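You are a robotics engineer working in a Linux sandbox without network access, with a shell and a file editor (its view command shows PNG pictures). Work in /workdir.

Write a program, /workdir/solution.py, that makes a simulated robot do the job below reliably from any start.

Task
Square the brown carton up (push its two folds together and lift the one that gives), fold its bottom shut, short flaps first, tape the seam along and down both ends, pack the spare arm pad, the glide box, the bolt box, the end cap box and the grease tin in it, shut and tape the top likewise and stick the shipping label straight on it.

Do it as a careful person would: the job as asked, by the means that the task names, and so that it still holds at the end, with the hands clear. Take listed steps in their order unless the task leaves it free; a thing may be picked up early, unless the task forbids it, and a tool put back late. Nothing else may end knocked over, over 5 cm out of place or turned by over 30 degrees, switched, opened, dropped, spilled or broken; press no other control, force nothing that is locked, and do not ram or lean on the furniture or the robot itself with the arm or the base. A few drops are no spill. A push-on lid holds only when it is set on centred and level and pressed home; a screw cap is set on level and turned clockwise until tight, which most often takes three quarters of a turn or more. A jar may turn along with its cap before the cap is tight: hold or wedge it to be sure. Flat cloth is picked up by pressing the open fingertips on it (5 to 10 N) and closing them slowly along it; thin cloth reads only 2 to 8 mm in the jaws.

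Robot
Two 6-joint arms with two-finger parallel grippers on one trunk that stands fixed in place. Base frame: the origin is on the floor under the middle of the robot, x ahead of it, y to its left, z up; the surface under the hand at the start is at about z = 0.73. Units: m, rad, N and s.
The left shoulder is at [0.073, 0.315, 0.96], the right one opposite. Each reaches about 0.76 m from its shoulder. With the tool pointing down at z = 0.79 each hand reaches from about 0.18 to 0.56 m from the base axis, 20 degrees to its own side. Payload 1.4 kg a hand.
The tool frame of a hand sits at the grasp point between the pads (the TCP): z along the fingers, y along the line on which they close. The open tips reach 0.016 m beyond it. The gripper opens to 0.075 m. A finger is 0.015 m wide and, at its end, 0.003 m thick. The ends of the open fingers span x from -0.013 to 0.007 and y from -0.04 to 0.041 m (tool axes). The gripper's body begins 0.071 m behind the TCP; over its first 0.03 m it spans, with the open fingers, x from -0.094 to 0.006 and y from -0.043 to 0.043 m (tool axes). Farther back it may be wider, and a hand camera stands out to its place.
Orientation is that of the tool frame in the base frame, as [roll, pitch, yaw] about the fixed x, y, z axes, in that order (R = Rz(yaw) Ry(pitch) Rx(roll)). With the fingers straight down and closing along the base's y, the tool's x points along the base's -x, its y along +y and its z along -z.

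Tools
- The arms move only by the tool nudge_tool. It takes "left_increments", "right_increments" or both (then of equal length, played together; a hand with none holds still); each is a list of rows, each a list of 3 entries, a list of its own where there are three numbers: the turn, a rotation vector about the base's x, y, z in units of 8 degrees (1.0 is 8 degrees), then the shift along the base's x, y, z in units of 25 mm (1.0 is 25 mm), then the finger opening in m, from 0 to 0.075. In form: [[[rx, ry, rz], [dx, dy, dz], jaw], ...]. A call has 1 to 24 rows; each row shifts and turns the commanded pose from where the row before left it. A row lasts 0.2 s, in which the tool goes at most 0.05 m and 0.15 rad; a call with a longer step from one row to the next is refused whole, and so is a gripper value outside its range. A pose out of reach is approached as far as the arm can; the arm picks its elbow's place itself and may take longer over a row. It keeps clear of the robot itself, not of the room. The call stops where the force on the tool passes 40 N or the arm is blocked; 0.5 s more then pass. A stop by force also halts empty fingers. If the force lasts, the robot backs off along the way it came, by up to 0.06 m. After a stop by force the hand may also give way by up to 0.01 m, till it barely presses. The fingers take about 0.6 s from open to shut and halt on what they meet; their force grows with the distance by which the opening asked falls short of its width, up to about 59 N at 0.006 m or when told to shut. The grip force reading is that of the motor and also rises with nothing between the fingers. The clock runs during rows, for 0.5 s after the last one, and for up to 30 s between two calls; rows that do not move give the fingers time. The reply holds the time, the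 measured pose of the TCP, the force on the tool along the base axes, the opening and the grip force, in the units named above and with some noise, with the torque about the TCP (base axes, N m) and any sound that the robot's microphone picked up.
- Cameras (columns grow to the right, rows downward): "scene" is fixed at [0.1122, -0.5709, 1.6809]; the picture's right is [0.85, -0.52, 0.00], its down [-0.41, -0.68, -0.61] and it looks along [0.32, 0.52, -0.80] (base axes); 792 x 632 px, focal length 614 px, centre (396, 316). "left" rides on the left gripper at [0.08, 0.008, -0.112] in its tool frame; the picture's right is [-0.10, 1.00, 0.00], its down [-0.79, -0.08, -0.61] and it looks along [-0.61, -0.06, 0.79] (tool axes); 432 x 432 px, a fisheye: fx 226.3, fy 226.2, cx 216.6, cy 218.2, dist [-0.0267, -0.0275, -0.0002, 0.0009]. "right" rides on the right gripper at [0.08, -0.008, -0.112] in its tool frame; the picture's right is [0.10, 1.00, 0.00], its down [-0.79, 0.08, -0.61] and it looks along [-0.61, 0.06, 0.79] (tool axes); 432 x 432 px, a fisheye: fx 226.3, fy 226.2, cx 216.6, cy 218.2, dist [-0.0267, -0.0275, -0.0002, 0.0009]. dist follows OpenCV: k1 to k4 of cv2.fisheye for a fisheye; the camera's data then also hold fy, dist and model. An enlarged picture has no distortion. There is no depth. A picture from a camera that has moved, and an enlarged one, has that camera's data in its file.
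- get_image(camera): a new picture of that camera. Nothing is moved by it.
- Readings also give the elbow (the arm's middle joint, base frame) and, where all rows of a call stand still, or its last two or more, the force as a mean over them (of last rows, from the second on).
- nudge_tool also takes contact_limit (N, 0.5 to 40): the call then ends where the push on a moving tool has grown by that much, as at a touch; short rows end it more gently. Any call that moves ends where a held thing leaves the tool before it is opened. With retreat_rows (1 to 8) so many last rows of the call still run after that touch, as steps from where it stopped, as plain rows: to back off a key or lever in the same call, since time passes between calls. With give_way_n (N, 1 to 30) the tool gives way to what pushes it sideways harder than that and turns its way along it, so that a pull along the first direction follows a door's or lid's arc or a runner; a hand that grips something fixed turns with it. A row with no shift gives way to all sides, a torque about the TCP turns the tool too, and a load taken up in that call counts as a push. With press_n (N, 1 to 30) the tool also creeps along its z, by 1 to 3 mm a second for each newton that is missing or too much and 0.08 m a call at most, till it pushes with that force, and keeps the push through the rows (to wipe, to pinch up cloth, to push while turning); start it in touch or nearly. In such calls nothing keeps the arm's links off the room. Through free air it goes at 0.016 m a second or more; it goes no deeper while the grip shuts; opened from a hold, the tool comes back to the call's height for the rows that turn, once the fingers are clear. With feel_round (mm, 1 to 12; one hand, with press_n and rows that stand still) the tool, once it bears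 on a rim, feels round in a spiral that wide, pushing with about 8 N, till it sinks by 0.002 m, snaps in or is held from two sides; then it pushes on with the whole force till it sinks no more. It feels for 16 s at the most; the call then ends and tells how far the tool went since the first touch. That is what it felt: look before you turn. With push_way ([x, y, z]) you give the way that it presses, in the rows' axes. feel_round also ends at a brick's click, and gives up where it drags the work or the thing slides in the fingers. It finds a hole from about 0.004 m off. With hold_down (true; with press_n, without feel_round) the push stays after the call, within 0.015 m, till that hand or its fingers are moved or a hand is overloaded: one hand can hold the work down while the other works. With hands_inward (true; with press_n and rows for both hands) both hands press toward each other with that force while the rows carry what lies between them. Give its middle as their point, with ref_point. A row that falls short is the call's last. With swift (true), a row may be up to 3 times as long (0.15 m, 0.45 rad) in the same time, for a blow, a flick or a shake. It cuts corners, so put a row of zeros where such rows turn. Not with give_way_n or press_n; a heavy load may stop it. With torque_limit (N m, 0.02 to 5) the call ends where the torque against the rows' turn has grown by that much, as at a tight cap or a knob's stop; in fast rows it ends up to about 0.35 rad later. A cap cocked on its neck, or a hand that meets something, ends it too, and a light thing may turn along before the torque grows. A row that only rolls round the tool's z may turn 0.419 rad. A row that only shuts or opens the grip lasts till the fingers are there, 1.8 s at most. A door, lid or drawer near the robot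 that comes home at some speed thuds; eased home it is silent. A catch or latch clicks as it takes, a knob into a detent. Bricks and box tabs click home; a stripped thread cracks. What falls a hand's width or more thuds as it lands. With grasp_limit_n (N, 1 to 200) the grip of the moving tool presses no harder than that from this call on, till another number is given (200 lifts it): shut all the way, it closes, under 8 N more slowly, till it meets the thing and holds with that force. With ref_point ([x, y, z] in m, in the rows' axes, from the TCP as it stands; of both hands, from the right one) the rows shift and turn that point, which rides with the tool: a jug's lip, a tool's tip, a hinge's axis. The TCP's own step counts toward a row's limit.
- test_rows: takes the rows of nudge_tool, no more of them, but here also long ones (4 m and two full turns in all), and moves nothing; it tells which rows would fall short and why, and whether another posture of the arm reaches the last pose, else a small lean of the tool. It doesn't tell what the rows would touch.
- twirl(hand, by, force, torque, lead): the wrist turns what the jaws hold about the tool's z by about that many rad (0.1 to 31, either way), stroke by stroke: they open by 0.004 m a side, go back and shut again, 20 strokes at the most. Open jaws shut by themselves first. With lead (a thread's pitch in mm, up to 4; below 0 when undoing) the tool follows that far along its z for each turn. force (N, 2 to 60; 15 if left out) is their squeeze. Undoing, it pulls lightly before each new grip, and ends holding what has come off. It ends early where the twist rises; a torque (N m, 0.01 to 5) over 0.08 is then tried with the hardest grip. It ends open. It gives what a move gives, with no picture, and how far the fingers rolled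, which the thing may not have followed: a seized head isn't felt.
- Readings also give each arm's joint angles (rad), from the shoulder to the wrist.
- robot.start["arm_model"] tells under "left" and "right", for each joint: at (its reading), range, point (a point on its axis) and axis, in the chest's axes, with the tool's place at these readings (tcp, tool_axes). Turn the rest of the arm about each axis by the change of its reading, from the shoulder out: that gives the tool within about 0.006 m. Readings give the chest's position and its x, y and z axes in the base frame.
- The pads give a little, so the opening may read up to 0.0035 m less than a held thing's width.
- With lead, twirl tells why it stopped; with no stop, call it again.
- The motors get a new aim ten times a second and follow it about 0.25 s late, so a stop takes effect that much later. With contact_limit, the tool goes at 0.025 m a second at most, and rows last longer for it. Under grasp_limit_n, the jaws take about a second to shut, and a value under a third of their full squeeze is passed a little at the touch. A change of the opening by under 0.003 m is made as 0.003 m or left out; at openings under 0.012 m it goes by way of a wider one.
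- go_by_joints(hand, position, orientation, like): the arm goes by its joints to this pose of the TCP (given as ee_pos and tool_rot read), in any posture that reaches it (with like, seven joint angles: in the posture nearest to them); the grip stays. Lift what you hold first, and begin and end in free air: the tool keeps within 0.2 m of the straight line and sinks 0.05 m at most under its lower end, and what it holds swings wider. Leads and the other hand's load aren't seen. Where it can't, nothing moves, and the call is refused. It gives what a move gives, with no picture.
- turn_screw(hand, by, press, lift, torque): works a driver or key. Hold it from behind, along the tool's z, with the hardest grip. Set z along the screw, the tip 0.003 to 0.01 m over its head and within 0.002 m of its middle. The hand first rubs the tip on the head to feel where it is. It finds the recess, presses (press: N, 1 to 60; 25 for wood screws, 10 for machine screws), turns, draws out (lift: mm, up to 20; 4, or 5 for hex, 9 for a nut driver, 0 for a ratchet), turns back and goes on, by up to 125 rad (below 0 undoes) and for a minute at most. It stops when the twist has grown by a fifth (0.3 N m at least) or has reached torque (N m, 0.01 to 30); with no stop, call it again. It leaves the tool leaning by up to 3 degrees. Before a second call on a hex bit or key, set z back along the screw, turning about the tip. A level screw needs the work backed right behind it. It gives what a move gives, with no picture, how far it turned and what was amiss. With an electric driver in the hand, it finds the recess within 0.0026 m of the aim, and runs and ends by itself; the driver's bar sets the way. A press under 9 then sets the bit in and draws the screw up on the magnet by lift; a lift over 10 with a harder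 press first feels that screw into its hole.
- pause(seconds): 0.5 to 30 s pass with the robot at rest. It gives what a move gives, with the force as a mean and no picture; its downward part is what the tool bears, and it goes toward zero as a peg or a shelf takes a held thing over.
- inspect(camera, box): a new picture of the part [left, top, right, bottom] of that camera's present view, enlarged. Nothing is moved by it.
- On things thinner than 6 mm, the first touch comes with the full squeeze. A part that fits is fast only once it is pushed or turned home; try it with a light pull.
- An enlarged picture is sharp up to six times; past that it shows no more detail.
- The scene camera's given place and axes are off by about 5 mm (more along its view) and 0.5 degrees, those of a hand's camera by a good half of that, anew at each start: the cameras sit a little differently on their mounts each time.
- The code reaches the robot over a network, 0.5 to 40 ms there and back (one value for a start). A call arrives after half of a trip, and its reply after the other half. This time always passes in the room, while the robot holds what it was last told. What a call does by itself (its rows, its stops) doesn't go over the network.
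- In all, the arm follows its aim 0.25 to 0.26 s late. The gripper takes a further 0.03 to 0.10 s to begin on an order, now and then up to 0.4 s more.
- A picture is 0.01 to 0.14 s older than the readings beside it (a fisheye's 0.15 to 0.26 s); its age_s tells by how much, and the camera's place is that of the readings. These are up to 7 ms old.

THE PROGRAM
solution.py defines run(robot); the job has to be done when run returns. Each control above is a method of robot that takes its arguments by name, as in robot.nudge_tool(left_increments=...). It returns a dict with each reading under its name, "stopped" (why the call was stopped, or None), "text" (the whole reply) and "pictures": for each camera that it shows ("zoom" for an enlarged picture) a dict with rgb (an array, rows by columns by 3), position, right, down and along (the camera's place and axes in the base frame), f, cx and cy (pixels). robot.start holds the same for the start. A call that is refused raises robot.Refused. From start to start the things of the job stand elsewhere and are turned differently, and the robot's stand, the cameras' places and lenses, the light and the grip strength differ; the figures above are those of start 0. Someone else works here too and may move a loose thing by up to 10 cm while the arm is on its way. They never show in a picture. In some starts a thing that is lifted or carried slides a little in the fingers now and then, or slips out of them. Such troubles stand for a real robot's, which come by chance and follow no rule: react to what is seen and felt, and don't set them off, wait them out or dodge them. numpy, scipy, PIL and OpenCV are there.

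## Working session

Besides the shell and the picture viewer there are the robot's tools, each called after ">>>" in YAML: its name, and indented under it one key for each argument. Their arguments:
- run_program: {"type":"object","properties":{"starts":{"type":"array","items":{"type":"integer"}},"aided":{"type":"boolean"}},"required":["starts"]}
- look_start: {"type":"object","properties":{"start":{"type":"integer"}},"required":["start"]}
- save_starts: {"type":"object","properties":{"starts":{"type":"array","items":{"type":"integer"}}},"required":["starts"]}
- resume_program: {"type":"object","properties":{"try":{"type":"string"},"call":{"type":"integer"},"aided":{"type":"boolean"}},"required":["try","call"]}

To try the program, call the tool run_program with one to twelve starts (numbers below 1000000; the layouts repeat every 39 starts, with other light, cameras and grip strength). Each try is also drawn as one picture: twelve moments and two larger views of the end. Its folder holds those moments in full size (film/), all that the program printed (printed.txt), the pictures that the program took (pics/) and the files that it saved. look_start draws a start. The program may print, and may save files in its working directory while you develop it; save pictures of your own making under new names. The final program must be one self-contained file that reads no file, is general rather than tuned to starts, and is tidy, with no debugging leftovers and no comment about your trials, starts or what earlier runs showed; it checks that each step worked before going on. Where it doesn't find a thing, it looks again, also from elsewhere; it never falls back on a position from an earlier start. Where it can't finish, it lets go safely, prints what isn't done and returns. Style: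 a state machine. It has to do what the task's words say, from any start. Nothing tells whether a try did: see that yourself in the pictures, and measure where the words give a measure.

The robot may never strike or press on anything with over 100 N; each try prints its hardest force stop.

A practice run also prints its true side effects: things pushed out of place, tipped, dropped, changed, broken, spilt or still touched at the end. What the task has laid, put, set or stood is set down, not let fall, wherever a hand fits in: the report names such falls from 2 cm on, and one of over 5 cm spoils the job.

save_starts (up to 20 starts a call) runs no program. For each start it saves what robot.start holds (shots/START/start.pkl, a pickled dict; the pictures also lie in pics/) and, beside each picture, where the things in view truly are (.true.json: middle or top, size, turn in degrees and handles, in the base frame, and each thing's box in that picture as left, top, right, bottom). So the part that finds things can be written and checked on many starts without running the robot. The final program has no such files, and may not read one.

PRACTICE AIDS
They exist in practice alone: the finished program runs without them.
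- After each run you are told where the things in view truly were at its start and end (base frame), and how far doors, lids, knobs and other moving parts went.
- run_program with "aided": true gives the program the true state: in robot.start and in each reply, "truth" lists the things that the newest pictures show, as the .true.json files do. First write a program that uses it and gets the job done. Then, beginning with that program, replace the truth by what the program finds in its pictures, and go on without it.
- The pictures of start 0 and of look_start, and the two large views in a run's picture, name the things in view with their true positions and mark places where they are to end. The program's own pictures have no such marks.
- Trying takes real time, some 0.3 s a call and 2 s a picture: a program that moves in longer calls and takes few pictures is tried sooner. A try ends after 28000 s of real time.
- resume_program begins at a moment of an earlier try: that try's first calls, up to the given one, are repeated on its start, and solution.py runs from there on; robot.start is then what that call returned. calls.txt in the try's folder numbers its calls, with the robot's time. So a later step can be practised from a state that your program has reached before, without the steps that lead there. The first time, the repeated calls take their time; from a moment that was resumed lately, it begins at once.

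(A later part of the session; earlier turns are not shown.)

```bash
cd /workdir && sed -n 640,930p src/job.py
```

```text
        note('taped', rips=[sum('rip' in sound for sound in part) for part in (near, seam, far)], snaps=[sum('snap' in sound for sound in part) for part in (near, seam, far)], cut=pitch)  # dev
        arms.move(dict(left=arms['left'].goal, right=aim(wall + 0.02, 0.015, 52)), 0.012, pushes=dict(left=-12 * Z, right=0 * Z))
        arms.move(dict(left=brace(centre, 0.04)), pushes=dict(left=0 * Z))
        self.park('left')
        arms.move(dict(right=aim(wall + 0.01, 0.11, 55)))
        # The tape rips off its roll every 20 mm as it sticks, and snaps where it is cut.
        for part, sounds, rips in (('near end', near, 3), ('seam', seam, 11), ('far end', far, 3)):
            if sum('rip' in sound for sound in sounds) >= rips and not any('snap' in sound for sound in sounds[:-1]):
                self.stuck.add(part)
        if len(self.stuck) == 3:
            self.done.add(f'tape the {self.end()}')
        elif self.tries['tape'] < RETRIES:
            raise Trouble("the tape didn't stick all the way")
        return 'lay_gun'

    def lay_gun(self):
        """Lays the gun on its board, ready to be taken either way round."""
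        self.move_gun(self.gun_rest())
        self.look_at_carton('left', flaps=0.1)
        if self.tries['tape']:
            return 'tape'
        return 'turn_over' if self.end() == 'bottom' else 'turn_carton'

    def turn_over(self):
        """Lifts the carton by two points below its middle, so that it swings bottom down, and sets it down."""
        arms, eyes = self.arms, self.eyes
        grip, high = CREASES[0] + FLAP - PIVOT, 0.178
        goal = self.station()
        tips = self.clasp(grip, goal, high)
        place = eyes.carton.place
        arms.stay(3, pushes=self.inward(10))
        arms.move({h: [tips(h, place, grip + 0.024), tips(h, goal, grip + 0.044, 0, 10)] for h in HANDS}, 0.012)
        arms.move({h: tips(h, goal, high, 0, 15) for h in HANDS}, 0.008)
        # Fingertips that twist against each other don't hold the carton back by their friction.
        arms.move({h: [tips(h, goal, high, 0, 15 + SIDE[h] * twist) for twist in (-13, 0, -13, 0)] for h in HANDS},
                  pushes=self.inward(8))
        arms.wait(1)
        say('up')  # dev
        peek('up')  # dev
        arms.move({h: tips(h, goal, 0.12, 0, 15) for h in HANDS}, 0.012)
        arms.move({h: tips(h, goal, LID + PIVOT - 0.003, 0, 15) for h in HANDS}, 0.008)
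        say('down')  # dev
        self.unclasp()
        self.expect(place=goal)
        if not self.is_upright():
            raise Trouble("the carton didn't turn over")
        return 'fetch_board'

    def is_upright(self):
        """Finds the carton with its bottom taped, and tells whether it stands on that."""
        eyes, views = self.eyes, self.carton_views(*HANDS)
        upright = eyes.carton._replace(stance=ON_BOTTOM, flaps=np.zeros(4))
        inverted = upright._replace(stance=ON_FLAPS, flaps=np.full(4, np.pi / 2))
        place = eyes.find_carton(views, [upright, inverted]).place
        if eyes.tape_on_top(views):
            eyes.carton = inverted._replace(place=place)
            return False
        eyes.find_carton(views, [upright._replace(place=place)], 0.05, 0.05)
        self.bent, self.stuck = np.zeros((2, 2)), set()
        return True

    def fetch_board(self):
        """Brings the carton and the order board to where the left hand reaches straight down to both."""
        left, things = self.arms['left'], self.eyes.things
        self.park('left')
        board = self.look_at_board(things['order board'])
        self.home.setdefault('order board', board)
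        grips = [[things[name] @ grip for grip in packing_grips(name)] for name in self.unpacked()]
        rim = np.pad(edge_points(box(shift(0, 0, 0.02), (WIDTH + 2 * CARD, 2 * END, 0.03), BROWN), 0.02)[0], ((0, 0), (0, 1)))

        def ease(pull, others=()):
            return min(0.13, *(max(left.ease(shift(-pull * X) @ grip, others) for grip in ways) for ways in grips))

        def room(place):
            around = placed(shift(-pull * X) @ board, SHAPES['order board']) + self.eyes.parts('carton')
            return min(4 * clearance(moved(place, rim), around) + 0.05, ease(pull, self.eyes.carton._replace(place=place).parts()))

        pull = max(np.arange(0, 0.25, 0.01), key=ease)
        pull += 0.025 * (pull > 0)
        self.slide(max((level(0.375, y, (49 + 100 * y) * DEG) for y in np.linspace(0.04, -0.05, 10)), key=room))
        self.park('right')
        self.move_board(shift(-pull * X) @ board)
        return 'pack'

    def pack(self):
        """Takes the next thing from the order board and sets it in the carton."""
        arms, eyes, arm, name = self.arms, self.eyes, self.arms['left'], self.unpacked()[0]
        if not arm.held:
            self.take('left', name, packing_grips(name))

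        def spot():
            place = eyes.carton.place @ shift(PACKING[name][0] + 2 * CARD * Z)
            return level(*place[:2, 3], heading(place @ tool(0 * Z, -Z, Y) @ arm.held.pose), place[2, 3])

        def over(pose, *heights):
            return [arm.above(pose, TABLE + z - pose[2, 3]) for z in heights]

        self.travel(dict(left=over(spot() @ inv(arm.held.pose), 0.24)[0]))
        views = self.carton_views(*HANDS)
        eyes.find_held('left', views[1:2])
        eyes.find_carton(views, flaps=0.05)
        arms.move(dict(left=over(spot() @ inv(arm.held.pose), 0.24, 0.21)))
        arms.settle('left')
        arms.move(dict(left=over(spot() @ inv(arm.held.pose), 0.18, 0.15, 0.125)), 0.018)
        self.put('left', spot(), 0.01)
        arms.move(dict(left=over(arm.goal, 0.125, 0.15, 0.18)), 0.02)
        pose, met = eyes.adjust(SHAPES[name], eyes.things[name], (0.01, 0.01, 0.003, 0, 0, 0.12), eyes.look('left'), name, NEAR_SPREADS)
        note('packed', met=met, thing=(name, pose))  # dev
        arms.move(dict(left=over(arm.goal, 0.23)))
        if met < HARDLY_MET:
            raise Trouble(f"can't see the {name} in the carton")
        eyes.load[name] = inv(eyes.carton.place) @ eyes.things.pop(name)
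        self.done.add(f'pack the {name}')
        return 'pack' if self.unpacked() else 'return_board'

    def return_board(self):
        """Pushes the order board back, and slides the carton to the station."""
        self.look_at_board(self.eyes.things['order board'])
        self.move_board(self.home['order board'])
        self.done.add('put the order board back')
        self.slide(self.station())
        return 'fold_short'

    def turn_carton(self):
        """Turns the carton's seam toward the robot, as the label will lie in the hand."""
        y = np.clip(self.corridor(0.48)[1, 3], -0.06, 0.04)
        self.slide(level(0.48, y, (98 + 100 * y) * DEG))
        self.park('left')
        return 'return_gun'

    def return_gun(self):
        """Turns the gun back to how it lay."""
        self.move_gun(self.home['gun'], [CARRYING_GRIP])
        self.done.add('put the tape gun back')
        return 'label'

    def label(self):
        """Draws the label off its feeder and lays it on the carton, beside the seam."""
        arms, eyes, label = self.arms, self.eyes, self.eyes.things['label']

        def spot():
            return eyes.carton.centre() @ shift(-0.044, 0, LID) @ turn(-np.pi / 2 * Z)

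        def at(label, back, up, grip):
            return label @ shift(-back, 0, up) @ grip

        grips = [label_grip(slope, yaw) for slope in (20, 28, 36, 44) for yaw in (0, -8, -16, 8)]
        grip = arms['right'].easiest(lambda grip: [at(label, 0.045, 0.01, grip), at(spot(), 0.04, 0.01, grip)], grips)
        self.travel(dict(right=at(label, 0.045, 0.02, grip)), dict(right=0.03))
        label = self.look_at('label', 'right')
        for back in (0.03, 0.0):
            arms.move(dict(right=at(label, back, 0, grip)), 0.01)
            arms.settle('right')
        arms.stay(5, jaws=dict(right=0), grasp_limit_n=20)
        say('pinch', 'right')  # dev
        arms.move(dict(right=[at(label, 0.02, 0.015, grip), at(label, 0.04, 0.04, grip)]), 0.008)
        arms.move(dict(right=at(label, 0.04, 0.11, grip)))
        _, met = eyes.adjust(SHAPES['label'], label, (0.005, 0.005, 0, 0, 0, 0.05), eyes.overlook(label[:3, 3], 0.2) + eyes.look('right'), 'label')
        note('left on the feeder', met=met)  # dev
        if met > WELL_MET:
            raise Trouble('the jaws missed the label')
        arms.move(dict(right=at(spot(), 0, 0.095, grip)))
        self.look_at_carton('right')
        arms.move(dict(right=at(spot(), 0, 0.07, grip)))
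        arms.settle('right')
        peek('over', 0.15)  # dev
        arms.move(dict(right=at(spot(), 0, 0.007, grip)), 0.008)
        peek('down', 0.15)  # dev
        arms.stay(3, jaws=dict(right=0.008))
        arms.move(dict(right=[at(spot(), 0.03, 0.01, grip), at(spot(), 0.04, 0.06, grip)]), 0.008)
        eyes.things['label'] = spot()
        return 'press_label'

    def press_label(self):
        """Presses the label down from end to end, and checks that it sits straight."""
        arms, eyes = self.arms, self.eyes

        def tips(along, height):
            return arms['right'].eased(lambda lean: slanted('right', eyes.things['label'], (along, 0, height), lean, 0))

        self.travel(dict(right=tips(0, 0.06)), dict(right=0.045))
        label = self.look_at('label', 'right')
        for along in (0, 0.042, -0.042):
            arms.move(dict(right=[tips(along, 0.015), tips(along, -0.002)]), 0.015)
            arms.stay(3, pushes=dict(right=-8 * Z))
            arms.move(dict(right=tips(along, 0.015)), pushes=dict(right=0 * Z))
        self.park(*HANDS)
        if abs((inv(self.look_at_carton(*HANDS).place) @ label)[0, 0]) > np.sin(10 * DEG):
            print("The label doesn't sit straight.")
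        self.done.add('stick the label on')
        return None

    def let_go(self):
        """Takes the pushes off, lets go of all but a thing that is still held, and draws the hands back."""
        arms, eyes = self.arms, self.eyes
        with suppress(Trouble):
            arms.ease_off(*HANDS)
        arms.wait(1)
        for hand, arm in arms.arm.items():
            if arm.held and abs(arms.opening(hand) - HANDLING[arm.held.name][0]) > 0.008:
                name, pose = arm.held.name, arms.pose(hand) @ arm.held.pose
                eyes.things[name] = level(*pose[:2, 3], heading(pose), TABLE + BOARD / 2 + GUN_HEIGHT * (name == 'gun'))
                eyes.missing.add(name)
                arm.held = None
            arm.point = TIP * Z
        with suppress(Trouble):
            arms.stay(3, jaws={h: arms[h].jaw if arms[h].held else min(arms.opening(h) + 0.012, 0.075) for h in HANDS})
        for hand, arm in arms.arm.items():
            if pieces_between(arm.goal, park(hand), 0.03, 0.3) > 1:
                back = arm.eased(lambda way: arm.above(arm.goal @ shift(0, 0, -way), 0.015), (0.03, 0.02, 0.01, 0), 0.06)
                with suppress(Trouble):
                    arms.move({hand: [back, arm.above(back, 0.07)]}, 0.02)

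    def search(self, name):
        """Looks for a thing from several places, and farther round."""
        eyes = self.eyes
        x, y, _ = eyes.things[name][:3, 3]
        hand = 'left' if y > 0 else 'right'
        views = eyes.overlook(vec(x, y, TABLE), 0.35) + eyes.look(hand)
        for aside in () if self.arms[hand].held else (0.08, -0.08):
            point = (np.clip(x, 0.33, 0.45), SIDE[hand] * np.clip(abs(y) + aside, 0.1, 0.5), 0.99)
            self.travel({hand: self.arms[hand].eased(lambda lean: slanted(hand, np.eye(4), point, 14 + lean, 0))}, {hand: 0.075})
            views += eyes.overlook(vec(x, y, TABLE), 0.35) + eyes.look(hand)
        eyes.find(name, views, sure=False, reach=0.22)

    def recover(self):
        """After trouble: gets the hands clear, finds how things stand now, and goes on from there."""
        eyes, state = self.eyes, self.failed
        self.let_go()
        self.park(*HANDS)
        if state == 'survey':
            return state
        for name in sorted(eyes.missing):
            self.search(name)
        if state in ('centre', 'squeeze', 'square_up', 'stand_up'):
            return self.take_stock()
        if state == 'turn_over':
            return 'fetch_board' if self.is_upright() else state
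        if state in ('fold_short', 'fold_long'):
            self.expect_flaps()
        self.look_at_carton(*HANDS, flaps=0.15)
        if state == 'pack' and not self.arms['left'].held:
            return 'fetch_board'
        return 'lay_gun' if state in ('tape', 'return_gun') else state

    def take_stock(self):
        """Finds how far the carton has been opened, and names the step that comes next."""
        carton = self.eyes.carton
        guesses = [carton._replace(stance=LYING, opening=a * DEG) for a in (2, 20, 45, 70, 90)]
        if self.failed == 'stand_up':
            guesses.append(Carton(self.station(), ON_FLAPS, np.pi / 2, np.zeros(4)))
        carton = self.look_at_carton(*HANDS, guesses=guesses, opening=0.15)
        if carton.stance == ON_FLAPS:
            return 'fold_short'
        return 'centre' if carton.opening < 10 * DEG else 'square_up' if carton.opening < 60 * DEG else 'stand_up'

    def give_up(self):
        """Sets down what the hands hold where it came from, and takes them away."""
        self.let_go()
        for hand, arm in self.arms.arm.items():
            if arm.held:
                name = arm.held.name
                place = self.gun_rest() if name == 'gun' else self.home[name]
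                self.travel({hand: arm.above(place @ inv(arm.held.pose), 0.05)})
                self.put(hand, place, 0.02)
                self.arms.move({hand: arm.above(arm.goal, 0.08)})
        self.park(*HANDS)


def run(robot):
    job, state = Job(robot), 'survey'
    job, state = spy(job, state)  # dev
    while state:
        try:
            following = getattr(job, state)()
            job.tries[state] = 0
        except Trouble as trouble:
            print(f'{state}: {trouble}')
            peek('TROUBLE %s %s' % (state, trouble))  # dev
            job.tries[state] += 1
            job.failed = job.failed if state == 'recover' else state
            following = None if state == 'give_up' else 'give_up' if job.tries[state] > RETRIES else 'recover'
        state = following
        state = mark(state)  # dev
    undone = [step for step in STEPS if step not in job.done]
    print('Not done: ' + ', '.join(undone) + '.' if undone else 'The job is done.')
```

```bash
cd /workdir && cat src/arms.py
```

```text
# ---------------------------------------------------------------- moving

STIFFNESS = vec(80, 80, 80, 9.6, 9.6, 9.6)
FRICTION = vec(0.006, 0.021, 0.0165, 0.017, 0.02, 0.014)
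# The bar that the arms stand on, and the robot's mast.
TRUNK = [box(shift(-0.09, 0, 0.845), (0.47, 1.0, 0.13), GREY), disc(shift(-0.05, 0, 1.2), 0.1, 0.8, GREY)]
FIXED = TRUNK + [box(shift(0.75, 0, TABLE - 0.05), (1.0, 3.0, 0.1), GREY)]
ROOM, ELBOW_BENT = 0.025, vec(0, 0, 0.36, 0, 0, 0)


class Trouble(Exception):
    """A step didn't go as it should."""


def find_way(start, end, allowed):
    """A short row of postures from start to end over allowed ones, found by growing a tree from each; or none."""
    def free(a, b):
        return all(map(allowed, np.linspace(b, a, int(np.abs(b - a).max() / 0.06) + 2)[:-1]))

    def nearest(tree, angles):
        return min(tree, key=lambda way: np.abs(way[-1] - angles).sum())

    if free(start, end):
        return [start, end]
    chance, trees = np.random.default_rng(0), ([[start]], [[end]])
    for k in range(1500):
        aim = np.clip(start + chance.random() * (end - start) + chance.normal(0, 0.6, 6), JOINT_LOW + ELBOW_BENT + 0.1, JOINT_HIGH - 0.1)
        way = nearest(trees[k % 2], aim)
        angles = way[-1] + (aim - way[-1]) * min(1, chance.uniform(0.05, 0.35) / np.abs(aim - way[-1]).max())
        if free(way[-1], angles):
            trees[k % 2].append(way + [angles])
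            back = nearest(trees[1 - k % 2], angles)
            if free(angles, back[-1]):
                break
    else:
        return []
    way = (way + [angles] + back[::-1])[::-1 if k % 2 else 1]
    for _ in range(40):
        i, j = np.sort(chance.choice(len(way) - 1, 2, replace=False))
        a, b = (way[n] + chance.random() * (way[n + 1] - way[n]) for n in (i, j))
        if free(a, b):
            way = way[:i + 1] + [a, b] + way[j + 1:]
    short = way[:1]
    while len(way) > 1:
        way = way[max(n for n in range(1, len(way)) if n == 1 or free(way[0], way[n])):]
        short.append(way[0])
    return short


def stretched(poses, count):
    """So many poses along a row of them, after the first."""
    marks = np.linspace(0, len(poses) - 1.000001, count + 1)[1:]
    return [blend(poses[int(mark)], poses[int(mark) + 1], mark % 1) for mark in marks]


class Arm:
    """One arm: how its readings stray from the truth, what it was last told, and what it bears."""

    def __init__(self, hand, reply):
        self.hand, self.side = hand, SIDE[hand]
        self.stray, self.friction = np.zeros(9), np.array([FRICTION, FRICTION])
        self.jaw, self.held, self.point, self.lost = 0.075, None, TIP * Z, False
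        self.start_over(reply)

    def start_over(self, reply):
        self.told = read_pose(reply, self.hand)
        self.goal = self.true_pose(inverse(self.hand, self.told)[0], self.stray)
        self.lead, self.push = np.zeros(6), np.zeros(3)

    def lag(self):
        """How far friction keeps each joint behind its aim, after the way it went last."""
        return self.lead * np.where(self.lead > 0, *self.friction)

    def true_pose(self, angles, stray):
        """Where the tool is when the joints read these angles; stray holds six joint offsets and a shift."""
        return shift(stray[6:]) @ forward(self.hand, angles + stray[:6])[0]

    def set_stray(self, stray):
        self.goal, self.stray = self.true_pose(self.angles(self.goal)[0], stray), stray

    def angles(self, pose):
        """The joint readings at which the tool truly has this pose, and their margin to the joints' ends."""
        true, margin = inverse(self.hand, shift(-self.stray[6:]) @ pose)
        angles = true - self.stray[:6]
        return angles, min(margin, (angles - JOINT_LOW).min(), (JOINT_HIGH - angles).min())

    def margin(self, pose):
        return self.angles(pose)[1]

    def ease(self, pose, others=()):
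        """How well a pose is within reach: by its margin to the joints' ends and by the room for all but the fingers."""
        angles, margin = self.angles(pose)
        return min(margin, 4 * clearance(arm_balls(self.hand, angles, 0)[UPPER_BALLS:ARM_BALLS + len(PALM)], [*TRUNK, *others]))

    def easiest(self, make, options, margin=0.1):
        """The first option for which make gives poses well within reach, or else the one nearest to that."""
        margins = []
        for option in options:
            margins.append(min(map(self.ease, np.reshape(make(option), (-1, 4, 4)))))
            if margins[-1] >= margin:
                break
        return options[int(np.argmax(margins))]

    def eased(self, make, options=range(0, 60, 2), margin=0.1):
        """The pose that make gives for the easiest option."""
        return make(self.easiest(make, options, margin))

    def above(self, pose, height):
        return self.leant(raised(pose, height), 0.1, 50)

    def leant(self, pose, margin, most):
        """A pose leaning toward the shoulder about the working point, by as few degrees as give that margin."""
        if self.margin(pose) >= margin:
            return pose
        point = apply(pose, self.point)
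        axis = unit(np.cross(point - SHOULDER[self.hand], Z))
        return self.eased(lambda lean: turn(lean * DEG * axis, point) @ pose, np.arange(0, most, 1), margin)

    def balls(self, angles, jaw, loaded=True):
        balls = arm_balls(self.hand, angles + self.stray[:6], jaw) + np.r_[self.stray[6:], 0]
        if self.held and loaded:
            balls = np.vstack([balls, moved(self.true_pose(angles, self.stray) @ self.held.pose, self.held.balls)])
        return balls

    def sag(self, angles, push):
        """How far the soft joints give under a push and under the weight of what is held."""
        pose, points, axes = forward(self.hand, angles + self.stray[:6])
        torque = np.cross(axes, apply(pose, self.point) - points) @ push
        if self.held:
            torque += np.cross(axes, (pose @ self.held.pose)[:3, 3] - points) @ Z * self.held.weight
        return torque / STIFFNESS

    def route(self, goal, jaw, obstacles, other_arm=None):
        """Poses, a row apart, that take the arm to a goal with room to spare; none if no way is found."""
        def gaps(angles):
            balls = self.balls(angles, min(jaw, self.jaw))
            return vec(clearance(balls[UPPER_BALLS:], obstacles + FIXED), ball_gap(balls[:UPPER_BALLS], balls[ARM_BALLS:]),
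                       1 if other_arm is None else ball_gap(balls, other_arm))

        def roomy(angles, room=ROOM):
            need = np.min([gap + 0.04 * np.abs(angles - end).max() for end, gap in zip(ends, end_gaps)], 0)
            return (gaps(angles) > np.minimum(need, room) - 0.004).all()

        ends = [self.angles(pose)[0] for pose in (self.goal, goal)]
        end_gaps = [gaps(end) for end in ends]
        way, poses = find_way(*ends, roomy) or find_way(*ends, lambda angles: roomy(angles, 0.6 * ROOM)), []
        for a, b in zip(way, way[1:]):
            fine = [self.true_pose(angles, self.stray) for angles in np.linspace(a, b, 9)]
            count = max(pieces_between(p, q, 0.04 / 8, 0.135 / 8) for p, q in zip(fine, fine[1:]))
            poses += [self.true_pose(angles, self.stray) for angles in np.linspace(a, b, count + 1)[1:]]
        return poses


class Arms:
    """Moves both arms in true coordinates, making up for their stray, friction and softness."""

    def __init__(self, robot):
        self.robot, self.reply = robot, robot.start
        self.arm = {hand: Arm(hand, robot.start) for hand in HANDS}
        self.heard = []

    def __getitem__(self, hand):
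        return self.arm[hand]

    def call(self, name, **arguments):
        try:
            self.reply = getattr(self.robot, name)(**arguments)
        except self.robot.Refused as refusal:
            raise Trouble(f'{name} was refused: {refusal}') from refusal
        self.heard.append(str(self.reply.get('heard') or ''))

    def read(self, hand):
        return inverse(hand, read_pose(self.reply, hand))[0]

    def pose(self, hand):
        return self[hand].true_pose(self.read(hand), self[hand].stray)

    def tip(self, hand):
        return apply(self.pose(hand), self[hand].point)

    def opening(self, hand):
        return self.reply[hand + '_opening']

    def force(self, hand):
        """The push of a hand at rest, reckoned from how far its joints lag their aim."""
        arm, angles = self[hand], self.read(hand)
        lag = inverse(hand, arm.told)[0] - angles - arm.lag() - arm.sag(angles, np.zeros(3))
        give = np.column_stack([arm.sag(angles, way) - arm.sag(angles, 0 * way) for way in np.eye(3)])
        return np.linalg.lstsq(give / FRICTION[:, None], lag / FRICTION, rcond=None)[0]

    def play(self, paths, jaws=None, pushes=None, rest=2, **options):
        """Takes each hand through its poses, a row each; jaws and pushes are one value, or a list of one for each."""
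        count = max(map(len, paths.values()))
        aims = {hand: self.aims(self[hand], path, (jaws or {}).get(hand), (pushes or {}).get(hand), count, rest)
                for hand, path in paths.items()}
        rows = {hand: [] for hand in paths}
        for k in range(count + rest):
            pieces = max(pieces_between(self[hand].told, aims[hand][k][0], 0.049, 0.148) for hand in paths)
            for hand in paths:
                arm, (aim, jaw) = self[hand], aims[hand][k]
                spin = rotvec(aim[:3, :3] @ arm.told[:3, :3].T) / (8 * DEG * pieces)
                rows[hand] += [[spin.tolist(), ((aim - arm.told)[:3, 3] / (0.025 * pieces)).tolist(), jaw]] * pieces
                arm.told, arm.jaw = aim, jaw
        total = len(rows[hand])
        for part in np.array_split(np.arange(total), -(-total // 24)):
            self.call('nudge_tool', **{hand + '_increments': [rows[hand][k] for k in part] for hand in rows}, **options)
            shortfalls = [float(length) for length in re.findall(r'short by ([\d.]+) m', self.reply['text'])]
            for hand in paths:
                self[hand].lost |= bool(self.reply['stopped'] or shortfalls)
            if self.reply['stopped'] or max(shortfalls, default=0) > 0.006:
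                for hand in paths:
                    self[hand].start_over(self.reply)
                raise Trouble(self.reply['stopped'] or 'a hand fell short of its place')

    @staticmethod
    def aims(arm, path, jaw, push, count, rest):
        """What the arm must be told, row by row, so that it follows a path with a push."""
        jaws = np.atleast_1d(arm.jaw if jaw is None else jaw)
        pushes = np.atleast_2d(arm.push if push is None else push)
        if len(pushes) == 1:
            pushes = np.linspace(arm.push, pushes[0], min(count, 4) + 1)[1:]
        last, aims = arm.angles(arm.goal)[0], []
        for k in range(count + rest):
            arm.goal, arm.push = path[min(k, len(path) - 1)], pushes[min(k, len(pushes) - 1)]
            arm.goal = arm.leant(arm.goal, 0.03, 12)
            angles = arm.angles(arm.goal)[0]
            arm.lead, last = np.clip(arm.lead + (angles - last) / 0.004, -1, 1), angles
            aim = angles + arm.lag() + arm.sag(angles, arm.push)
            aim = np.clip(aim, JOINT_LOW + ELBOW_BENT + 0.004, JOINT_HIGH - 0.004)
            aims.append((forward(arm.hand, aim)[0], float(jaws[min(k, len(jaws) - 1)])))
        return aims

    def move(self, goals, step=0.03, **rest):
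        """Takes each hand straight to a pose, or through a list of them, keeping pace with the other hand."""
        ways = {hand: [self[hand].goal] + (goal if isinstance(goal, list) else [goal]) for hand, goal in goals.items()}
        paths = {hand: [] for hand in ways}
        for k in range(1, max(map(len, ways.values()))):
            legs = {hand: (way[min(k - 1, len(way) - 1)], way[min(k, len(way) - 1)]) for hand, way in ways.items()}
            count = max(pieces_between(a, b, step, 0.12) for a, b in legs.values())
            for hand, (a, b) in legs.items():
                paths[hand] += [blend(a, b, (i + 1) / count) for i in range(count)]
        self.play(paths, **rest)

    def stay(self, rows=1, jaws=None, pushes=None, **options):
        """Changes the jaws or the pushes where the hands stand."""
        self.play({hand: [self[hand].goal] * rows for hand in {**(jaws or {}), **(pushes or {})}}, jaws, pushes, **options)

    def ease_off(self, *hands):
        """Takes the pushes off, and lets the hands stay where they have got to."""
        self.play({hand: [self.pose(hand)] * 2 for hand in hands}, pushes={hand: 0 * Z for hand in hands}, rest=0)

    def wait(self, seconds):
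        self.call('pause', seconds=seconds)

    def settle(self, *hands):
        """Takes out what friction has left of the way, in free air."""
        for _ in range(2):
            paths = {}
            for hand in hands:
                arm = self[hand]
                error = arm.angles(arm.goal)[0] - self.read(hand)
                off = np.abs(error) > 0.005
                if off.any():
                    learnt = off * error * np.array([arm.lead == 1, arm.lead == -1]) * arm.lead
                    arm.friction = np.clip(arm.friction + learnt, -0.01, 0.05)
                    arm.lead = np.where(off, np.sign(error), arm.lead)
                    paths[hand] = [arm.goal]
            if paths:
                self.play(paths)

    def anchor(self, hand):
        """Makes the arm's command known again after a stop, by naming the present pose outright."""
        arm, reply = self[hand], self.reply
        self.call('go_by_joints', hand=hand, position=reply[hand + '_ee_pos'], orientation=reply[hand + '_tool_rot'],
                  like=reply[hand + '_joint angles'])
        arm.start_over(reply)
        arm.lost = False

    def plan(self, goals, obstacles, jaws):
        """Ways through free air to poses, round whatever is in the way: one set if the hands can go together, else
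        one for each in turn. None if no way is found."""
        def balls(hand, pose):
            return self[hand].balls(self[hand].angles(pose)[0], min(jaws[hand], self[hand].jaw))

        ends = {hand: (self[hand].goal, goals.get(hand, self[hand].goal)) for hand in HANDS}
        ways = {hand: self[hand].route(ends[hand][1], jaws[hand], obstacles) for hand in HANDS}
        if not all(ways.values()):
            return None
        count = max(map(len, ways.values()))
        ways = {hand: stretched([self[hand].goal] + way, count) for hand, way in ways.items()}
        need = min(ROOM, *(ball_gap(*map(balls, HANDS, pair)) for pair in zip(*ends.values()))) - 0.004
        if all(ball_gap(*map(balls, HANDS, pair)) > need for pair in zip(*ways.values())):
            return [{hand: ways[hand] for hand in goals}]
        for one, other in (HANDS, HANDS[::-1]):
            ways = {one: self[one].route(ends[one][1], jaws[one], obstacles, balls(other, ends[other][0])),
                    other: self[other].route(ends[other][1], jaws[other], obstacles, balls(one, ends[one][1]))}
            if all(ways.values()):
                return [{hand: way} for hand, way in ways.items() if hand in goals]
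        return None

    def travel(self, goals, obstacles, jaws=None):
        """Takes the hands through free air to poses, and tells whether a way was found."""
        if any(self[hand].margin(goal) < -0.05 for hand, goal in goals.items()):
            raise Trouble("a hand can't reach its place")
        jaws = {hand: (jaws or {}).get(hand, self[hand].jaw) for hand in HANDS}
        legs = self.plan(goals, obstacles, jaws)
        for ways in legs or ():
            self.follow(ways, jaws)
        return bool(legs)

    def follow(self, ways, jaws):
        """Plays ways through free air; jaws close before them and open after them. There an arm that was stopped
        earlier learns its command anew."""
        for hand in ways:
            self[hand].friction = (self[hand].friction + FRICTION) / 2
        self.play({hand: [self[hand].goal] * 2 + way for hand, way in ways.items()},
                  {hand: [min(jaws[hand], self[hand].jaw)] * (1 + len(way)) + [jaws[hand]] for hand, way in ways.items()})
        for hand, way in ways.items():
            if self[hand].lost:
                self.anchor(hand)
                self.move({hand: way[-1]})
```

```bash
cd /workdir && cat src/poses.py; for s in 11 12 14; do echo == $s; dev/g 085_start$s 'return_board' 200 | head -40; done
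```

```text
# ---------------------------------------------------------------- where the hands go

LEFT_FOLD, RIGHT_FOLD = LENGTH / 2, -LENGTH / 2 - WIDTH
LID, END, CRADLE_JAW, PINCH_DEPTH = CREASES[0] + CARD, LENGTH / 2 + CARD, 0.06, 0.018
PINCHED = CREASES[1] + FLAP - PINCH_DEPTH
CARRYING_GRIP = tool((-0.075, -0.015, -0.004), (np.tan(10 * DEG), 0, -1), -X)
TAPING_GRIP = tool((-0.075, -0.015, -0.004), (np.tan(12 * DEG), 0, -1), X)
GUN_BALLS = np.vstack([chain((-0.14, -0.015, 0), (-0.03, -0.015, 0), 0.019, 6),
                       chain(ROLLER - 0.016 * Z, ROLLER + 0.016 * Z, 0.014, 3), [[0.11, -0.025, 0, 0.028]],
                       [(0.036 + 0.03 * np.cos(a), 0.0095 + 0.03 * np.sin(a), 0, 0.028) for a in np.arange(8) * np.pi / 4]])
# Views for matching arms and cameras: the fingertips from the carton's middle, forward lean, inward tilt, roll.
SURVEY = (((-0.03, 0.17, 0.045), 10, 30, 0), ((0.0, 0.13, 0.12), 20, 40, 85), ((0.0, 0.26, 0.16), 10, -15, -70),
          ((-0.06, 0.14, 0.17), 55, 10, 20), ((-0.02, 0.33, 0.15), 10, 0, 10))


def slanted(hand, place, point, lean, tilt, camera=-X):
    """Fingertips at a point of a place, pointing down, ahead by lean and toward the other hand by tilt (degrees)."""
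    return place @ poke(point, (np.tan(lean * DEG), -SIDE[hand] * np.tan(tilt * DEG), -1), camera)


def park(hand):
    return slanted(hand, np.eye(4), (0.335, SIDE[hand] * 0.42, 0.985), 14, 6)


def survey_pose(hand, middle, view, more):
    (x, y, z), lean, tilt, roll = view
    pose = slanted(hand, level(np.clip(middle[0], 0.42, 0.44), middle[1], 0), (x, SIDE[hand] * y, z), lean + more, tilt)
    return pose @ turn(SIDE[hand] * roll * DEG * Z)


def right_fold(opening):
    """How far the right fold goes left and up as the lying carton opens (degrees)."""
    a = opening * DEG
    return WIDTH * vec(0, np.cos(FLAT) - np.cos(a), np.sin(a) - np.sin(FLAT)) - CARD * np.sin(a) * Y


def cradle(place, opening, lean, out=0.0):
    """The right hand's open jaws over the lying carton's upper right corner."""
    tilt = np.interp(opening, (40, 93, 111), (25, 32, 6))
    sin, cos = np.sin(tilt * DEG), np.cos(tilt * DEG)
    sunk = np.interp(opening, (60, 90, 93, 111), (CRADLE_JAW * sin * sin / cos, 0, 0, -0.009))
    corner = vec(0, RIGHT_FOLD, 0.014) + right_fold(opening)
    return slanted('right', place, corner + (0, CRADLE_JAW / 2 * cos + sunk - out, -CRADLE_JAW / 2 * sin), lean, tilt)


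def pinch(hand, middle, opening, slope, depth=PINCH_DEPTH):
    """Jaws round the edge of a short flap of the open tube, sloping down to the front wall by so many degrees."""
    wall = middle @ wall_frames(opening)[2 - SIDE[hand]]
    way = vec(np.cos(slope * DEG), -SIDE[hand] * np.sin(slope * DEG), 0)
    return wall @ poke((depth - CREASES[1] - FLAP, 0, 0), way, -SIDE[hand] * Y)


def tipped(start, end, angle, lift):
    """The tube's middle on its way from lying at start to standing at end, as it turns over its far flaps' edges."""
    first, a = apply(start, -PINCHED * X), angle * DEG
    spot = [np.interp(angle, (0, 50, 90), way) for way in zip(first, (0.375, end[1, 3]), end[:2, 3])]
    yaw = np.interp(angle, (0, 50, 90), (heading(start), 0, heading(end)))
    z = TABLE + (PINCHED + CREASES[0] + FLAP) * np.sin(a) + (WIDTH / 2 + CARD) * np.cos(a) + lift
    return level(spot[0], spot[1], yaw, z) @ turn(a * Y) @ shift(PINCHED * X)


def on_flap(angle, reach, half, crease, off):
    """How far from the standing carton's middle, and how high over it, fingertips are that touch a flap."""
    sin, cos = np.sin(angle * DEG), np.cos(angle * DEG)
    return half - reach * sin + off * cos, crease + reach * cos + off * sin


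def flap_under(hand, centre, short, tip):
    """The angle of the flap under a hand's fingertips, and how far they are from its crease."""
    point = apply(inv(centre), tip)
    inward, up = (WIDTH, LENGTH)[short] / 2 - SIDE[hand] * point[short], point[2] - CREASES[short]
    reach = np.hypot(inward, up)
    return (np.arctan2(inward, up) + np.arcsin(min(1, 0.007 / reach))) / DEG, reach


def on_short_flap(hand, centre, angle, reach, lean, off=0.007):
    """Fingertips on a short flap; as it goes down, the hand's camera swings outward, clear of the long flaps."""
    y, z = on_flap(angle, reach, LENGTH / 2, CREASES[1], off)
    tilts, roll = dict(left=((25, 25, 25, 24), 90), right=((10, 18, 25, 17), -75))[hand]
    swung = np.interp(angle, (45, 95), (0, 1))
    return slanted(hand, centre, (0.015 * (swung - 1), SIDE[hand] * y, z), lean, np.interp(angle, (0, 50, 90, 120), tilts),
                   rot(-swung * roll * DEG * Z) @ -X)


def on_long_flap(hand, centre, angle, reach, lean, off=0.007):
    """The left hand works the back flap and the right hand the front one."""
    x, z = on_flap(angle, reach, WIDTH / 2, CREASES[0], off)
    if hand == 'left':
        return slanted(hand, centre, (x, 0.06, z), lean, 45, Y)
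    return slanted(hand, centre, (-x, 0.06, z), 35 + lean / 2, 30)


def on_both_flaps(centre, angle):
    """The left hand's pose and opening for holding both long flaps down."""
    x, z = on_flap(angle, 0.064, WIDTH / 2, CREASES[0], 0.007)
    return slanted('left', centre, (0, 0.06, z), 0, 45, Y), min(0.075, 2 * x - 0.003)


def brace(centre, height):
    """The left fingertips on the shut carton, beside the gun's way."""
    return slanted('left', centre, (0.06, 0.08, LID + height), -35, 55, Y)


def rolling(centre, y, z, pitch):
    """The gun with its roller at a point over the seam, trailing its nose, which points down by so many degrees."""
    return centre @ shift(0, y, z) @ turn(-np.pi / 2 * Z) @ turn(pitch * DEG * Y) @ turn(np.pi / 2 * X) @ shift(-ROLLER)


def on_long_wall(hand, place, opening, height, swing, out=0.0):
    """Shut fingertips against the middle of a long wall of the standing carton, swung along it by so many degrees."""
    side, sin, cos = SIDE[hand], np.sin(50 * DEG), np.cos(50 * DEG)
    way = vec(-side * cos, -side * sin * np.sin(swing * DEG), -sin * np.cos(swing * DEG))
    point = side * (WIDTH / 2 * vec(np.sin(opening), -np.cos(opening), 0) + (0.009 + out) * X) + height * Z
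    pose = place @ poke(point, way, -place[0, :3])
    return pose @ turn(dict(left=20, right=60)[hand] * DEG * Z)


def label_grip(slope, yaw):
    """Jaws round the near end of the label, sloping down and turned to the left by so many degrees."""
    return shift(-0.039 * X) @ turn(yaw * DEG * Z) @ poke(0 * X, (1, 0, -np.tan(slope * DEG)), -Y)
== 11
490 == return_board t=694
492 find met [0.73 0.54] order board at 0.467 0.248 0.731 -3 err -0.2 3.0 0.6 mm 0.3 deg
496 carton met [0.55] at 0.376 -0.033 45 open 93 flaps 4/1/2/-1 err [-1.6 3.1 0.6] -0.7 tilt -0 open 88.2 bot 90/90/90/90 top 4/0/1/-0
510 carton met [0.55] at 0.456 -0.048 50 open 93 flaps 5/1/0/-0 err [-0.2 3.5 0.6] -1.0 tilt -0 open 88.2 bot 90/90/90/90 top 4/0/1/-0
510 == fold_short t=712
514 carton met [0.59] at 0.454 -0.052 51 open 92 flaps 6/1/1/-0 err [-1.9 -0.7 0.7] -0.2 tilt -0 open 88.2 bot 90/90/90/90 top 4/0/1/-0
517    stroke 18 18 tips 7 8 reach 58 69 T[0.454 -0.050 0.782] b-129 tilt -0 open 88.2 bot 90/90/90/90 top 4/2/1/2 F [ 3 -3 0] [-3 3 -2]
519    stroke 45 45 tips 12 10 reach 30 67 T[0.454 -0.050 0.782] b-129 tilt -0 open 88.2 bot 90/90/90/90 top 4/2/1/2 F [ 5 -4 -2] [-4 6 -7]
520    TROUBLE fold_short a flap doesn't give T[0.454 -0.050 0.782] b-129 tilt -0 open 88.2 bot 90/90/90/90 top 4/2/1/2 F [ 5 -4 -2] [-4 6 -7]
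520 == recover t=724
529 carton met [0.81] at 0.448 -0.054 48 open 92 flaps 3/2/0/2 err [-2.9 -1.8 1. ] -0.3 tilt -0 open 88.2 bot 90/90/90/90 top 4/1/1/1
529 == fold_short t=737
533 carton met [0.56] at 0.450 -0.052 49 open 91 flaps 3/2/0/1 err [-0.4 0.4 0.7] -0.0 tilt -0 open 88.2 bot 90/90/90/90 top 4/1/1/1
536    stroke 18 18 tips 5 9 reach 63 72 T[0.449 -0.050 0.782] b-131 tilt 0 open 88.2 bot 90/90/90/90 top 5/2/1/2 F [ 4 -4 -2] [-3 3 -2]
538    stroke 45 45 tips 10 10 reach 38 63 T[0.450 -0.051 0.782] b-131 tilt -0 open 88.2 bot 90/90/90/90 top 5/2/1/2 F [ 6 -6 -5] [-5 5 -6]
539    TROUBLE fold_short a flap doesn't give T[0.450 -0.051 0.782] b-131 tilt -0 open 88.2 bot 90/90/90/90 top 5/2/1/2 F [ 6 -6 -5] [-5 5 -6]
539 == recover t=746
548 carton met [0.80] at 0.442 -0.055 46 open 91 flaps 2/1/1/3 err [-1.9 -2.6 1. ] 0.0 tilt -0 open 88.2 bot 90/90/90/90 top 5/1/1/2
548 == fold_short t=760
552 carton met [0.59] at 0.444 -0.051 46 open 91 flaps 3/2/-0/2 err [-0.5 1.7 0.6] -0.2 tilt -0 open 88.2 bot 90/90/90/90 top 5/1/1/2
568 carton met [0.51] at 0.454 -0.047 46 open 91 flaps 5/1/0/2 err [0.5 1.8 0.6] -1.2 tilt 0 open 88.2 bot 90/90/90/90 top 5/1/1/2
572 carton met [0.61] at 0.451 -0.049 47 open 91 flaps 6/2/0/2 err [-2.2 0.3 0.7] -0.0 tilt -0 open 88.2 bot 90/90/90/90 top 5/1/1/2
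575    stroke 18 18 tips 8 8 reach 58 66 T[0.452 -0.047 0.782] b-133 tilt -0 open 88.2 bot 90/90/90/90 top 5/2/1/2 F [ 3 -3 0] [-3 3 -1]
577    stroke 45 45 tips 14 10 reach 28 64 T[0.452 -0.047 0.782] b-133 tilt -0 open 88.2 bot 90/90/90/90 top 5/2/1/2 F [ 5 -4 -2] [-4 6 -7]
578    TROUBLE fold_short a flap doesn't give T[0.452 -0.047 0.782] b-133 tilt -0 open 88.2 bot 90/90/90/90 top 5/2/1/2 F [ 5 -4 -2] [-4 6 -7]
578 == recover t=792
587 carton met [0.83] at 0.446 -0.050 46 open 91 flaps 3/1/0/3 err [-2.7 -2.4 1. ] -0.1 tilt -0 open 88.2 bot 90/90/90/90 top 5/1/1/1
587 == fold_short t=805
591 carton met [0.58] at 0.448 -0.047 46 open 91 flaps 3/1/0/2 err [-0.7 0.9 0.8] -0.1 tilt -0 open 88.2 bot 90/90/90/90 top 5/1/1/1
594    stroke 18 18 tips 6 9 reach 64 73 T[0.447 -0.046 0.782] b-135 tilt -0 open 88.2 bot 90/90/90/90 top 5/2/1/2 F [ 4 -5 -3] [-2 4 -4]
596    stroke 45 45 tips 9 11 reach 37 61 T[0.447 -0.046 0.782] b-135 tilt -0 open 88.2 bot 90/90/90/90 top 5/2/1/2 F [ 6 -6 -5] [-5 6 -6]
597    TROUBLE fold_short a flap doesn't give T[0.447 -0.046 0.782] b-135 tilt -0 open 88.2 bot 90/90/90/90 top 5/2/1/2 F [ 6 -6 -5] [-5 6 -6]
597 == give_up t=814
603 == None t=828 rss 298
== 12
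564 == return_board t=786
566 find met [0.77 0.77] order board at 0.423 0.244 0.729 -7 err -0.2 1.0 -0.7 mm -0.3 deg
570 carton met [0.47] at 0.365 -0.044 43 open 92 flaps 2/-1/-3/-0 err [2. 4.4 0.6] -0.1 tilt 0 open 87.8 bot 90/90/90/90 top 4/0/1/-0
585 carton met [0.53] at 0.454 -0.052 51 open 92 flaps 3/-1/-1/1 err [1.5 0.4 0.7] -0.2 tilt -0 open 87.8 bot 90/90/90/90 top 4/0/1/-0
585 == fold_short t=806
589 carton met [0.59] at 0.453 -0.053 51 open 93 flaps 4/-1/-1/1 err [ 0.5 -1. 0.7] 0.3 tilt 0 open 87.8 bot 90/90/90/90 top 4/0/1/-0
592    stroke 18 18 tips 7 8 reach 59 67 T[0.452 -0.051 0.782] b-129 tilt 0 open 87.8 bot 90/90/90/90 top 4/2/1/2 F [ 4 -4 -2] [-4 3 0]
594    stroke 45 45 tips 13 9 reach 31 66 T[0.452 -0.051 0.782] b-129 tilt 0 open 87.8 bot 90/90/90/90 top 4/2/1/2 F [ 5 -5 -3] [-5 6 -8]
595    TROUBLE fold_short a flap doesn't give T[0.452 -0.051 0.782] b-129 tilt 0 open 87.8 bot 90/90/90/90 top 4/2/1/2 F [ 5 -5 -3] [-5 6 -8]
595 == recover t=817
604 carton met [0.74] at 0.451 -0.052 50 open 93 flaps 5/0/0/2 err [ 0.6 -1.7 1. ] -0.2 tilt -0 open 87.8 bot 90/90/90/90 top 4/1/1/1
604 == fold_short t=830
608 carton met [0.48] at 0.453 -0.049 50 open 92 flaps 6/0/-0/2 err [2.2 1.6 0.7] 0.4 tilt -0 open 87.8 bot 90/90/90/90 top 4/1/1/1
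611    stroke 18 18 tips 8 7 reach 62 68 T[0.451 -0.050 0.782] b-130 tilt 0 open 87.8 bot 90/90/90/90 top 4/2/1/2 F [ 3 -3 -2] [-4 3 -2]
613    stroke 45 45 tips 13 9 reach 33 59 T[0.450 -0.050 0.782] b-130 tilt -0 open 87.8 bot 90/90/90/90 top 4/2/1/2 F [ 5 -5 -3] [-5 6 -6]
614    TROUBLE fold_short a flap doesn't give T[0.450 -0.050 0.782] b-130 tilt -0 open 87.8 bot 90/90/90/90 top 4/2/1/2 F [ 5 -5 -3] [-5 6 -6]
614 == recover t=840
623 carton met [0.75] at 0.448 -0.049 49 open 92 flaps 5/1/0/3 err [ 0.3 -1.1 1. ] -0.0 tilt 0 open 87.8 bot 90/90/90/90 top 4/2/1/1
623 == fold_short t=853
627 carton met [0.45] at 0.451 -0.047 50 open 93 flaps 5/1/-0/3 err [3.4 1.2 0.7] 0.4 tilt 0 open 87.8 bot 90/90/90/90 top 4/2/1/1
630    stroke 18 18 tips 5 9 reach 62 64 T[0.447 -0.047 0.782] b-131 tilt 0 open 87.8 bot 90/90/90/90 top 4/2/1/2 F [ 4 -4 -3] [-4 2 -1]
632    stroke 45 45 tips 10 10 reach 33 60 T[0.448 -0.047 0.782] b-131 tilt 0 open 87.8 bot 90/90/90/90 top 4/2/1/2 F [ 5 -5 -4] [-5 5 -6]
633    TROUBLE fold_short a flap doesn't give T[0.448 -0.047 0.782] b-131 tilt 0 open 87.8 bot 90/90/90/90 top 4/2/1/2 F [ 5 -5 -4] [-5 5 -6]
633 == recover t=862
642 carton met [0.74] at 0.445 -0.048 48 open 93 flaps 5/1/2/2 err [ 0.3 -1.3 1. ] -0.0 tilt -0 open 87.8 bot 90/90/90/90 top 4/1/1/1
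642 == fold_short t=876
646 carton met [0.53] at 0.447 -0.045 49 open 92 flaps 5/1/1/2 err [2.1 2.2 0.8] 0.2 tilt -0 open 87.8 bot 90/90/90/90 top 4/1/1/1
649    stroke 18 18 tips 7 9 reach 59 63 T[0.444 -0.045 0.782] b-132 tilt 0 open 87.8 bot 90/90/90/90 top 4/2/1/2 F [ 3 -4 -2] [-4 2 0]
651    stroke 45 45 tips 14 11 reach 27 60 T[0.443 -0.045 0.782] b-132 tilt -0 open 87.8 bot 90/90/90/90 top 4/2/1/2 F [ 5 -5 -2] [-5 5 -6]
652    TROUBLE fold_short a flap doesn't give T[0.443 -0.045 0.782] b-132 tilt -0 open 87.8 bot 90/90/90/90 top 4/2/1/2 F [ 5 -5 -2] [-5 5 -6]
652 == give_up t=885
658 == None t=898 rss 298
== 14
626 == return_board t=865
628 find met [0.65 0.85] order board at 0.395 0.358 0.726 -5 err 2.5 5.3 -4.1 mm 0.5 deg
631 find met [0.79 0.78] order board at 0.394 0.352 0.731 -5 err 1.1 -0.7 1.2 mm 0.7 deg
641 find met [0.86 0.85] order board at 0.498 0.356 0.731 -6 err -0.8 -3.1 1.4 mm -0.1 deg
645 carton met [0.58] at 0.378 0.037 49 open 92 flaps 4/1/3/-1 err [1.1 3.3 0.6] -0.5 tilt 0 open 88.0 bot 90/90/90/90 top 5/0/4/-0
660 carton met [0.58] at 0.454 -0.048 52 open 92 flaps 6/-1/4/0 err [ 2. -0.2 0.6] -1.0 tilt -0 open 88.0 bot 90/90/90/90 top 5/0/4/-0
660 == fold_short t=904
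664 carton met [0.56] at 0.456 -0.053 53 open 92 flaps 7/-1/3/-0 err [ 4. -5.3 0.7] 0.2 tilt -0 open 88.0 bot 90/90/90/90 top 5/0/4/-0
667    stroke 18 18 tips 2 5 reach 57 67 T[0.453 -0.047 0.782] b-127 tilt -0 open 88.0 bot 90/90/90/90 top 5/2/4/2 F [ 4 -3 -1] [-4 3 -1]
669    stroke 45 45 tips 2 8 reach 35 65 T[0.453 -0.047 0.782] b-127 tilt -0 open 88.0 bot 90/90/90/90 top 5/2/4/2 F [ 6 -5 -4] [-5 5 -7]
670    TROUBLE fold_short a flap doesn't give T[0.453 -0.047 0.782] b-127 tilt -0 open 88.0 bot 90/90/90/90 top 5/2/4/2 F [ 6 -5 -4] [-5 5 -7]
670 == recover t=916
679 carton met [0.73] at 0.451 -0.052 51 open 92 flaps 5/0/4/2 err [ 0.1 -3.4 1. ] -0.2 tilt -0 open 88.0 bot 90/90/90/90 top 5/1/4/1
679 == fold_short t=929
683 carton met [0.53] at 0.457 -0.052 51 open 92 flaps 5/0/3/1 err [ 6.7 -3.5 0.7] -0.7 tilt 0 open 88.0 bot 90/90/90/90 top 5/1/4/1
686    stroke 18 18 tips 2 2 reach 61 64 T[0.452 -0.050 0.782] b-128 tilt -0 open 88.0 bot 90/90/90/90 top 5/2/4/2 F [ 5 -4 -3] [-4 3 -1]
688    stroke 45 45 tips 2 6 reach 41 62 T[0.452 -0.050 0.782] b-128 tilt -0 open 88.0 bot 90/90/90/90 top 5/2/4/2 F [ 7 -7 -8] [-5 6 -7]
689    TROUBLE fold_short a flap doesn't give T[0.452 -0.050 0.782] b-128 tilt -0 open 88.0 bot 90/90/90/90 top 5/2/4/2 F [ 7 -7 -8] [-5 6 -7]
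689 == recover t=939
698 carton met [0.73] at 0.451 -0.056 50 open 92 flaps 6/1/4/2 err [-0.3 -2.8 1. ] 0.0 tilt 0 open 88.0 bot 90/90/90/90 top 5/1/4/2
698 == fold_short t=952
702 carton met [0.60] at 0.454 -0.055 50 open 91 flaps 6/0/3/1 err [ 3.5 -2.2 0.8] -0.1 tilt 0 open 88.0 bot 90/90/90/90 top 5/1/4/2
705    stroke 18 18 tips 1 9 reach 62 60 T[0.449 -0.052 0.782] b-130 tilt -0 open 88.0 bot 90/90/90/90 top 5/2/4/2 F [ 5 -4 -3] [-3 3 0]
707    stroke 45 45 tips 6 1 reach 39 62 T[0.453 -0.052 0.782] b-129 tilt -0 open 88.0 bot 90/90/90/90 top 5/2/4/2 F [ 6 -6 -7] [-6 6 -8]
708    TROUBLE fold_short a flap doesn't give T[0.453 -0.052 0.782] b-129 tilt -0 open 88.0 bot 90/90/90/90 top 5/2/4/2 F [ 6 -6 -7] [-6 6 -8]
708 == recover t=962
717 carton met [0.72] at 0.452 -0.056 51 open 91 flaps 5/0/4/2 err [ 0.5 -3.2 1. ] -0.1 tilt -0 open 88.0 bot 90/90/90/90 top 5/1/4/2
717 == fold_short t=974
721 carton met [0.55] at 0.459 -0.057 50 open 91 flaps 6/0/3/2 err [ 7.1 -4.3 0.8] -0.5 tilt -0 open 88.0 bot 90/90/90/90 top 5/1/4/2
724    stroke 18 18 tips 1 5 reach 57 68 T[0.452 -0.053 0.782] b-129 tilt 0 open 88.0 bot 90/90/90/90 top 5/2/4/2 F [ 4 -3 -1] [-4 3 -2]
726    stroke 45 45 tips -1 10 reach 37 66 T[0.453 -0.053 0.782] b-130 tilt -0 open 88.0 bot 90/90/90/90 top 5/2/4/2 F [ 7 -6 -6] [-5 5 -7]
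727    TROUBLE fold_short a flap doesn't give T[0.453 -0.053 0.782] b-130 tilt -0 open 88.0 bot 90/90/90/90 top 5/2/4/2 F [ 7 -6 -6] [-5 5 -7]
727 == give_up t=984
733 == None t=997 rss 297
```

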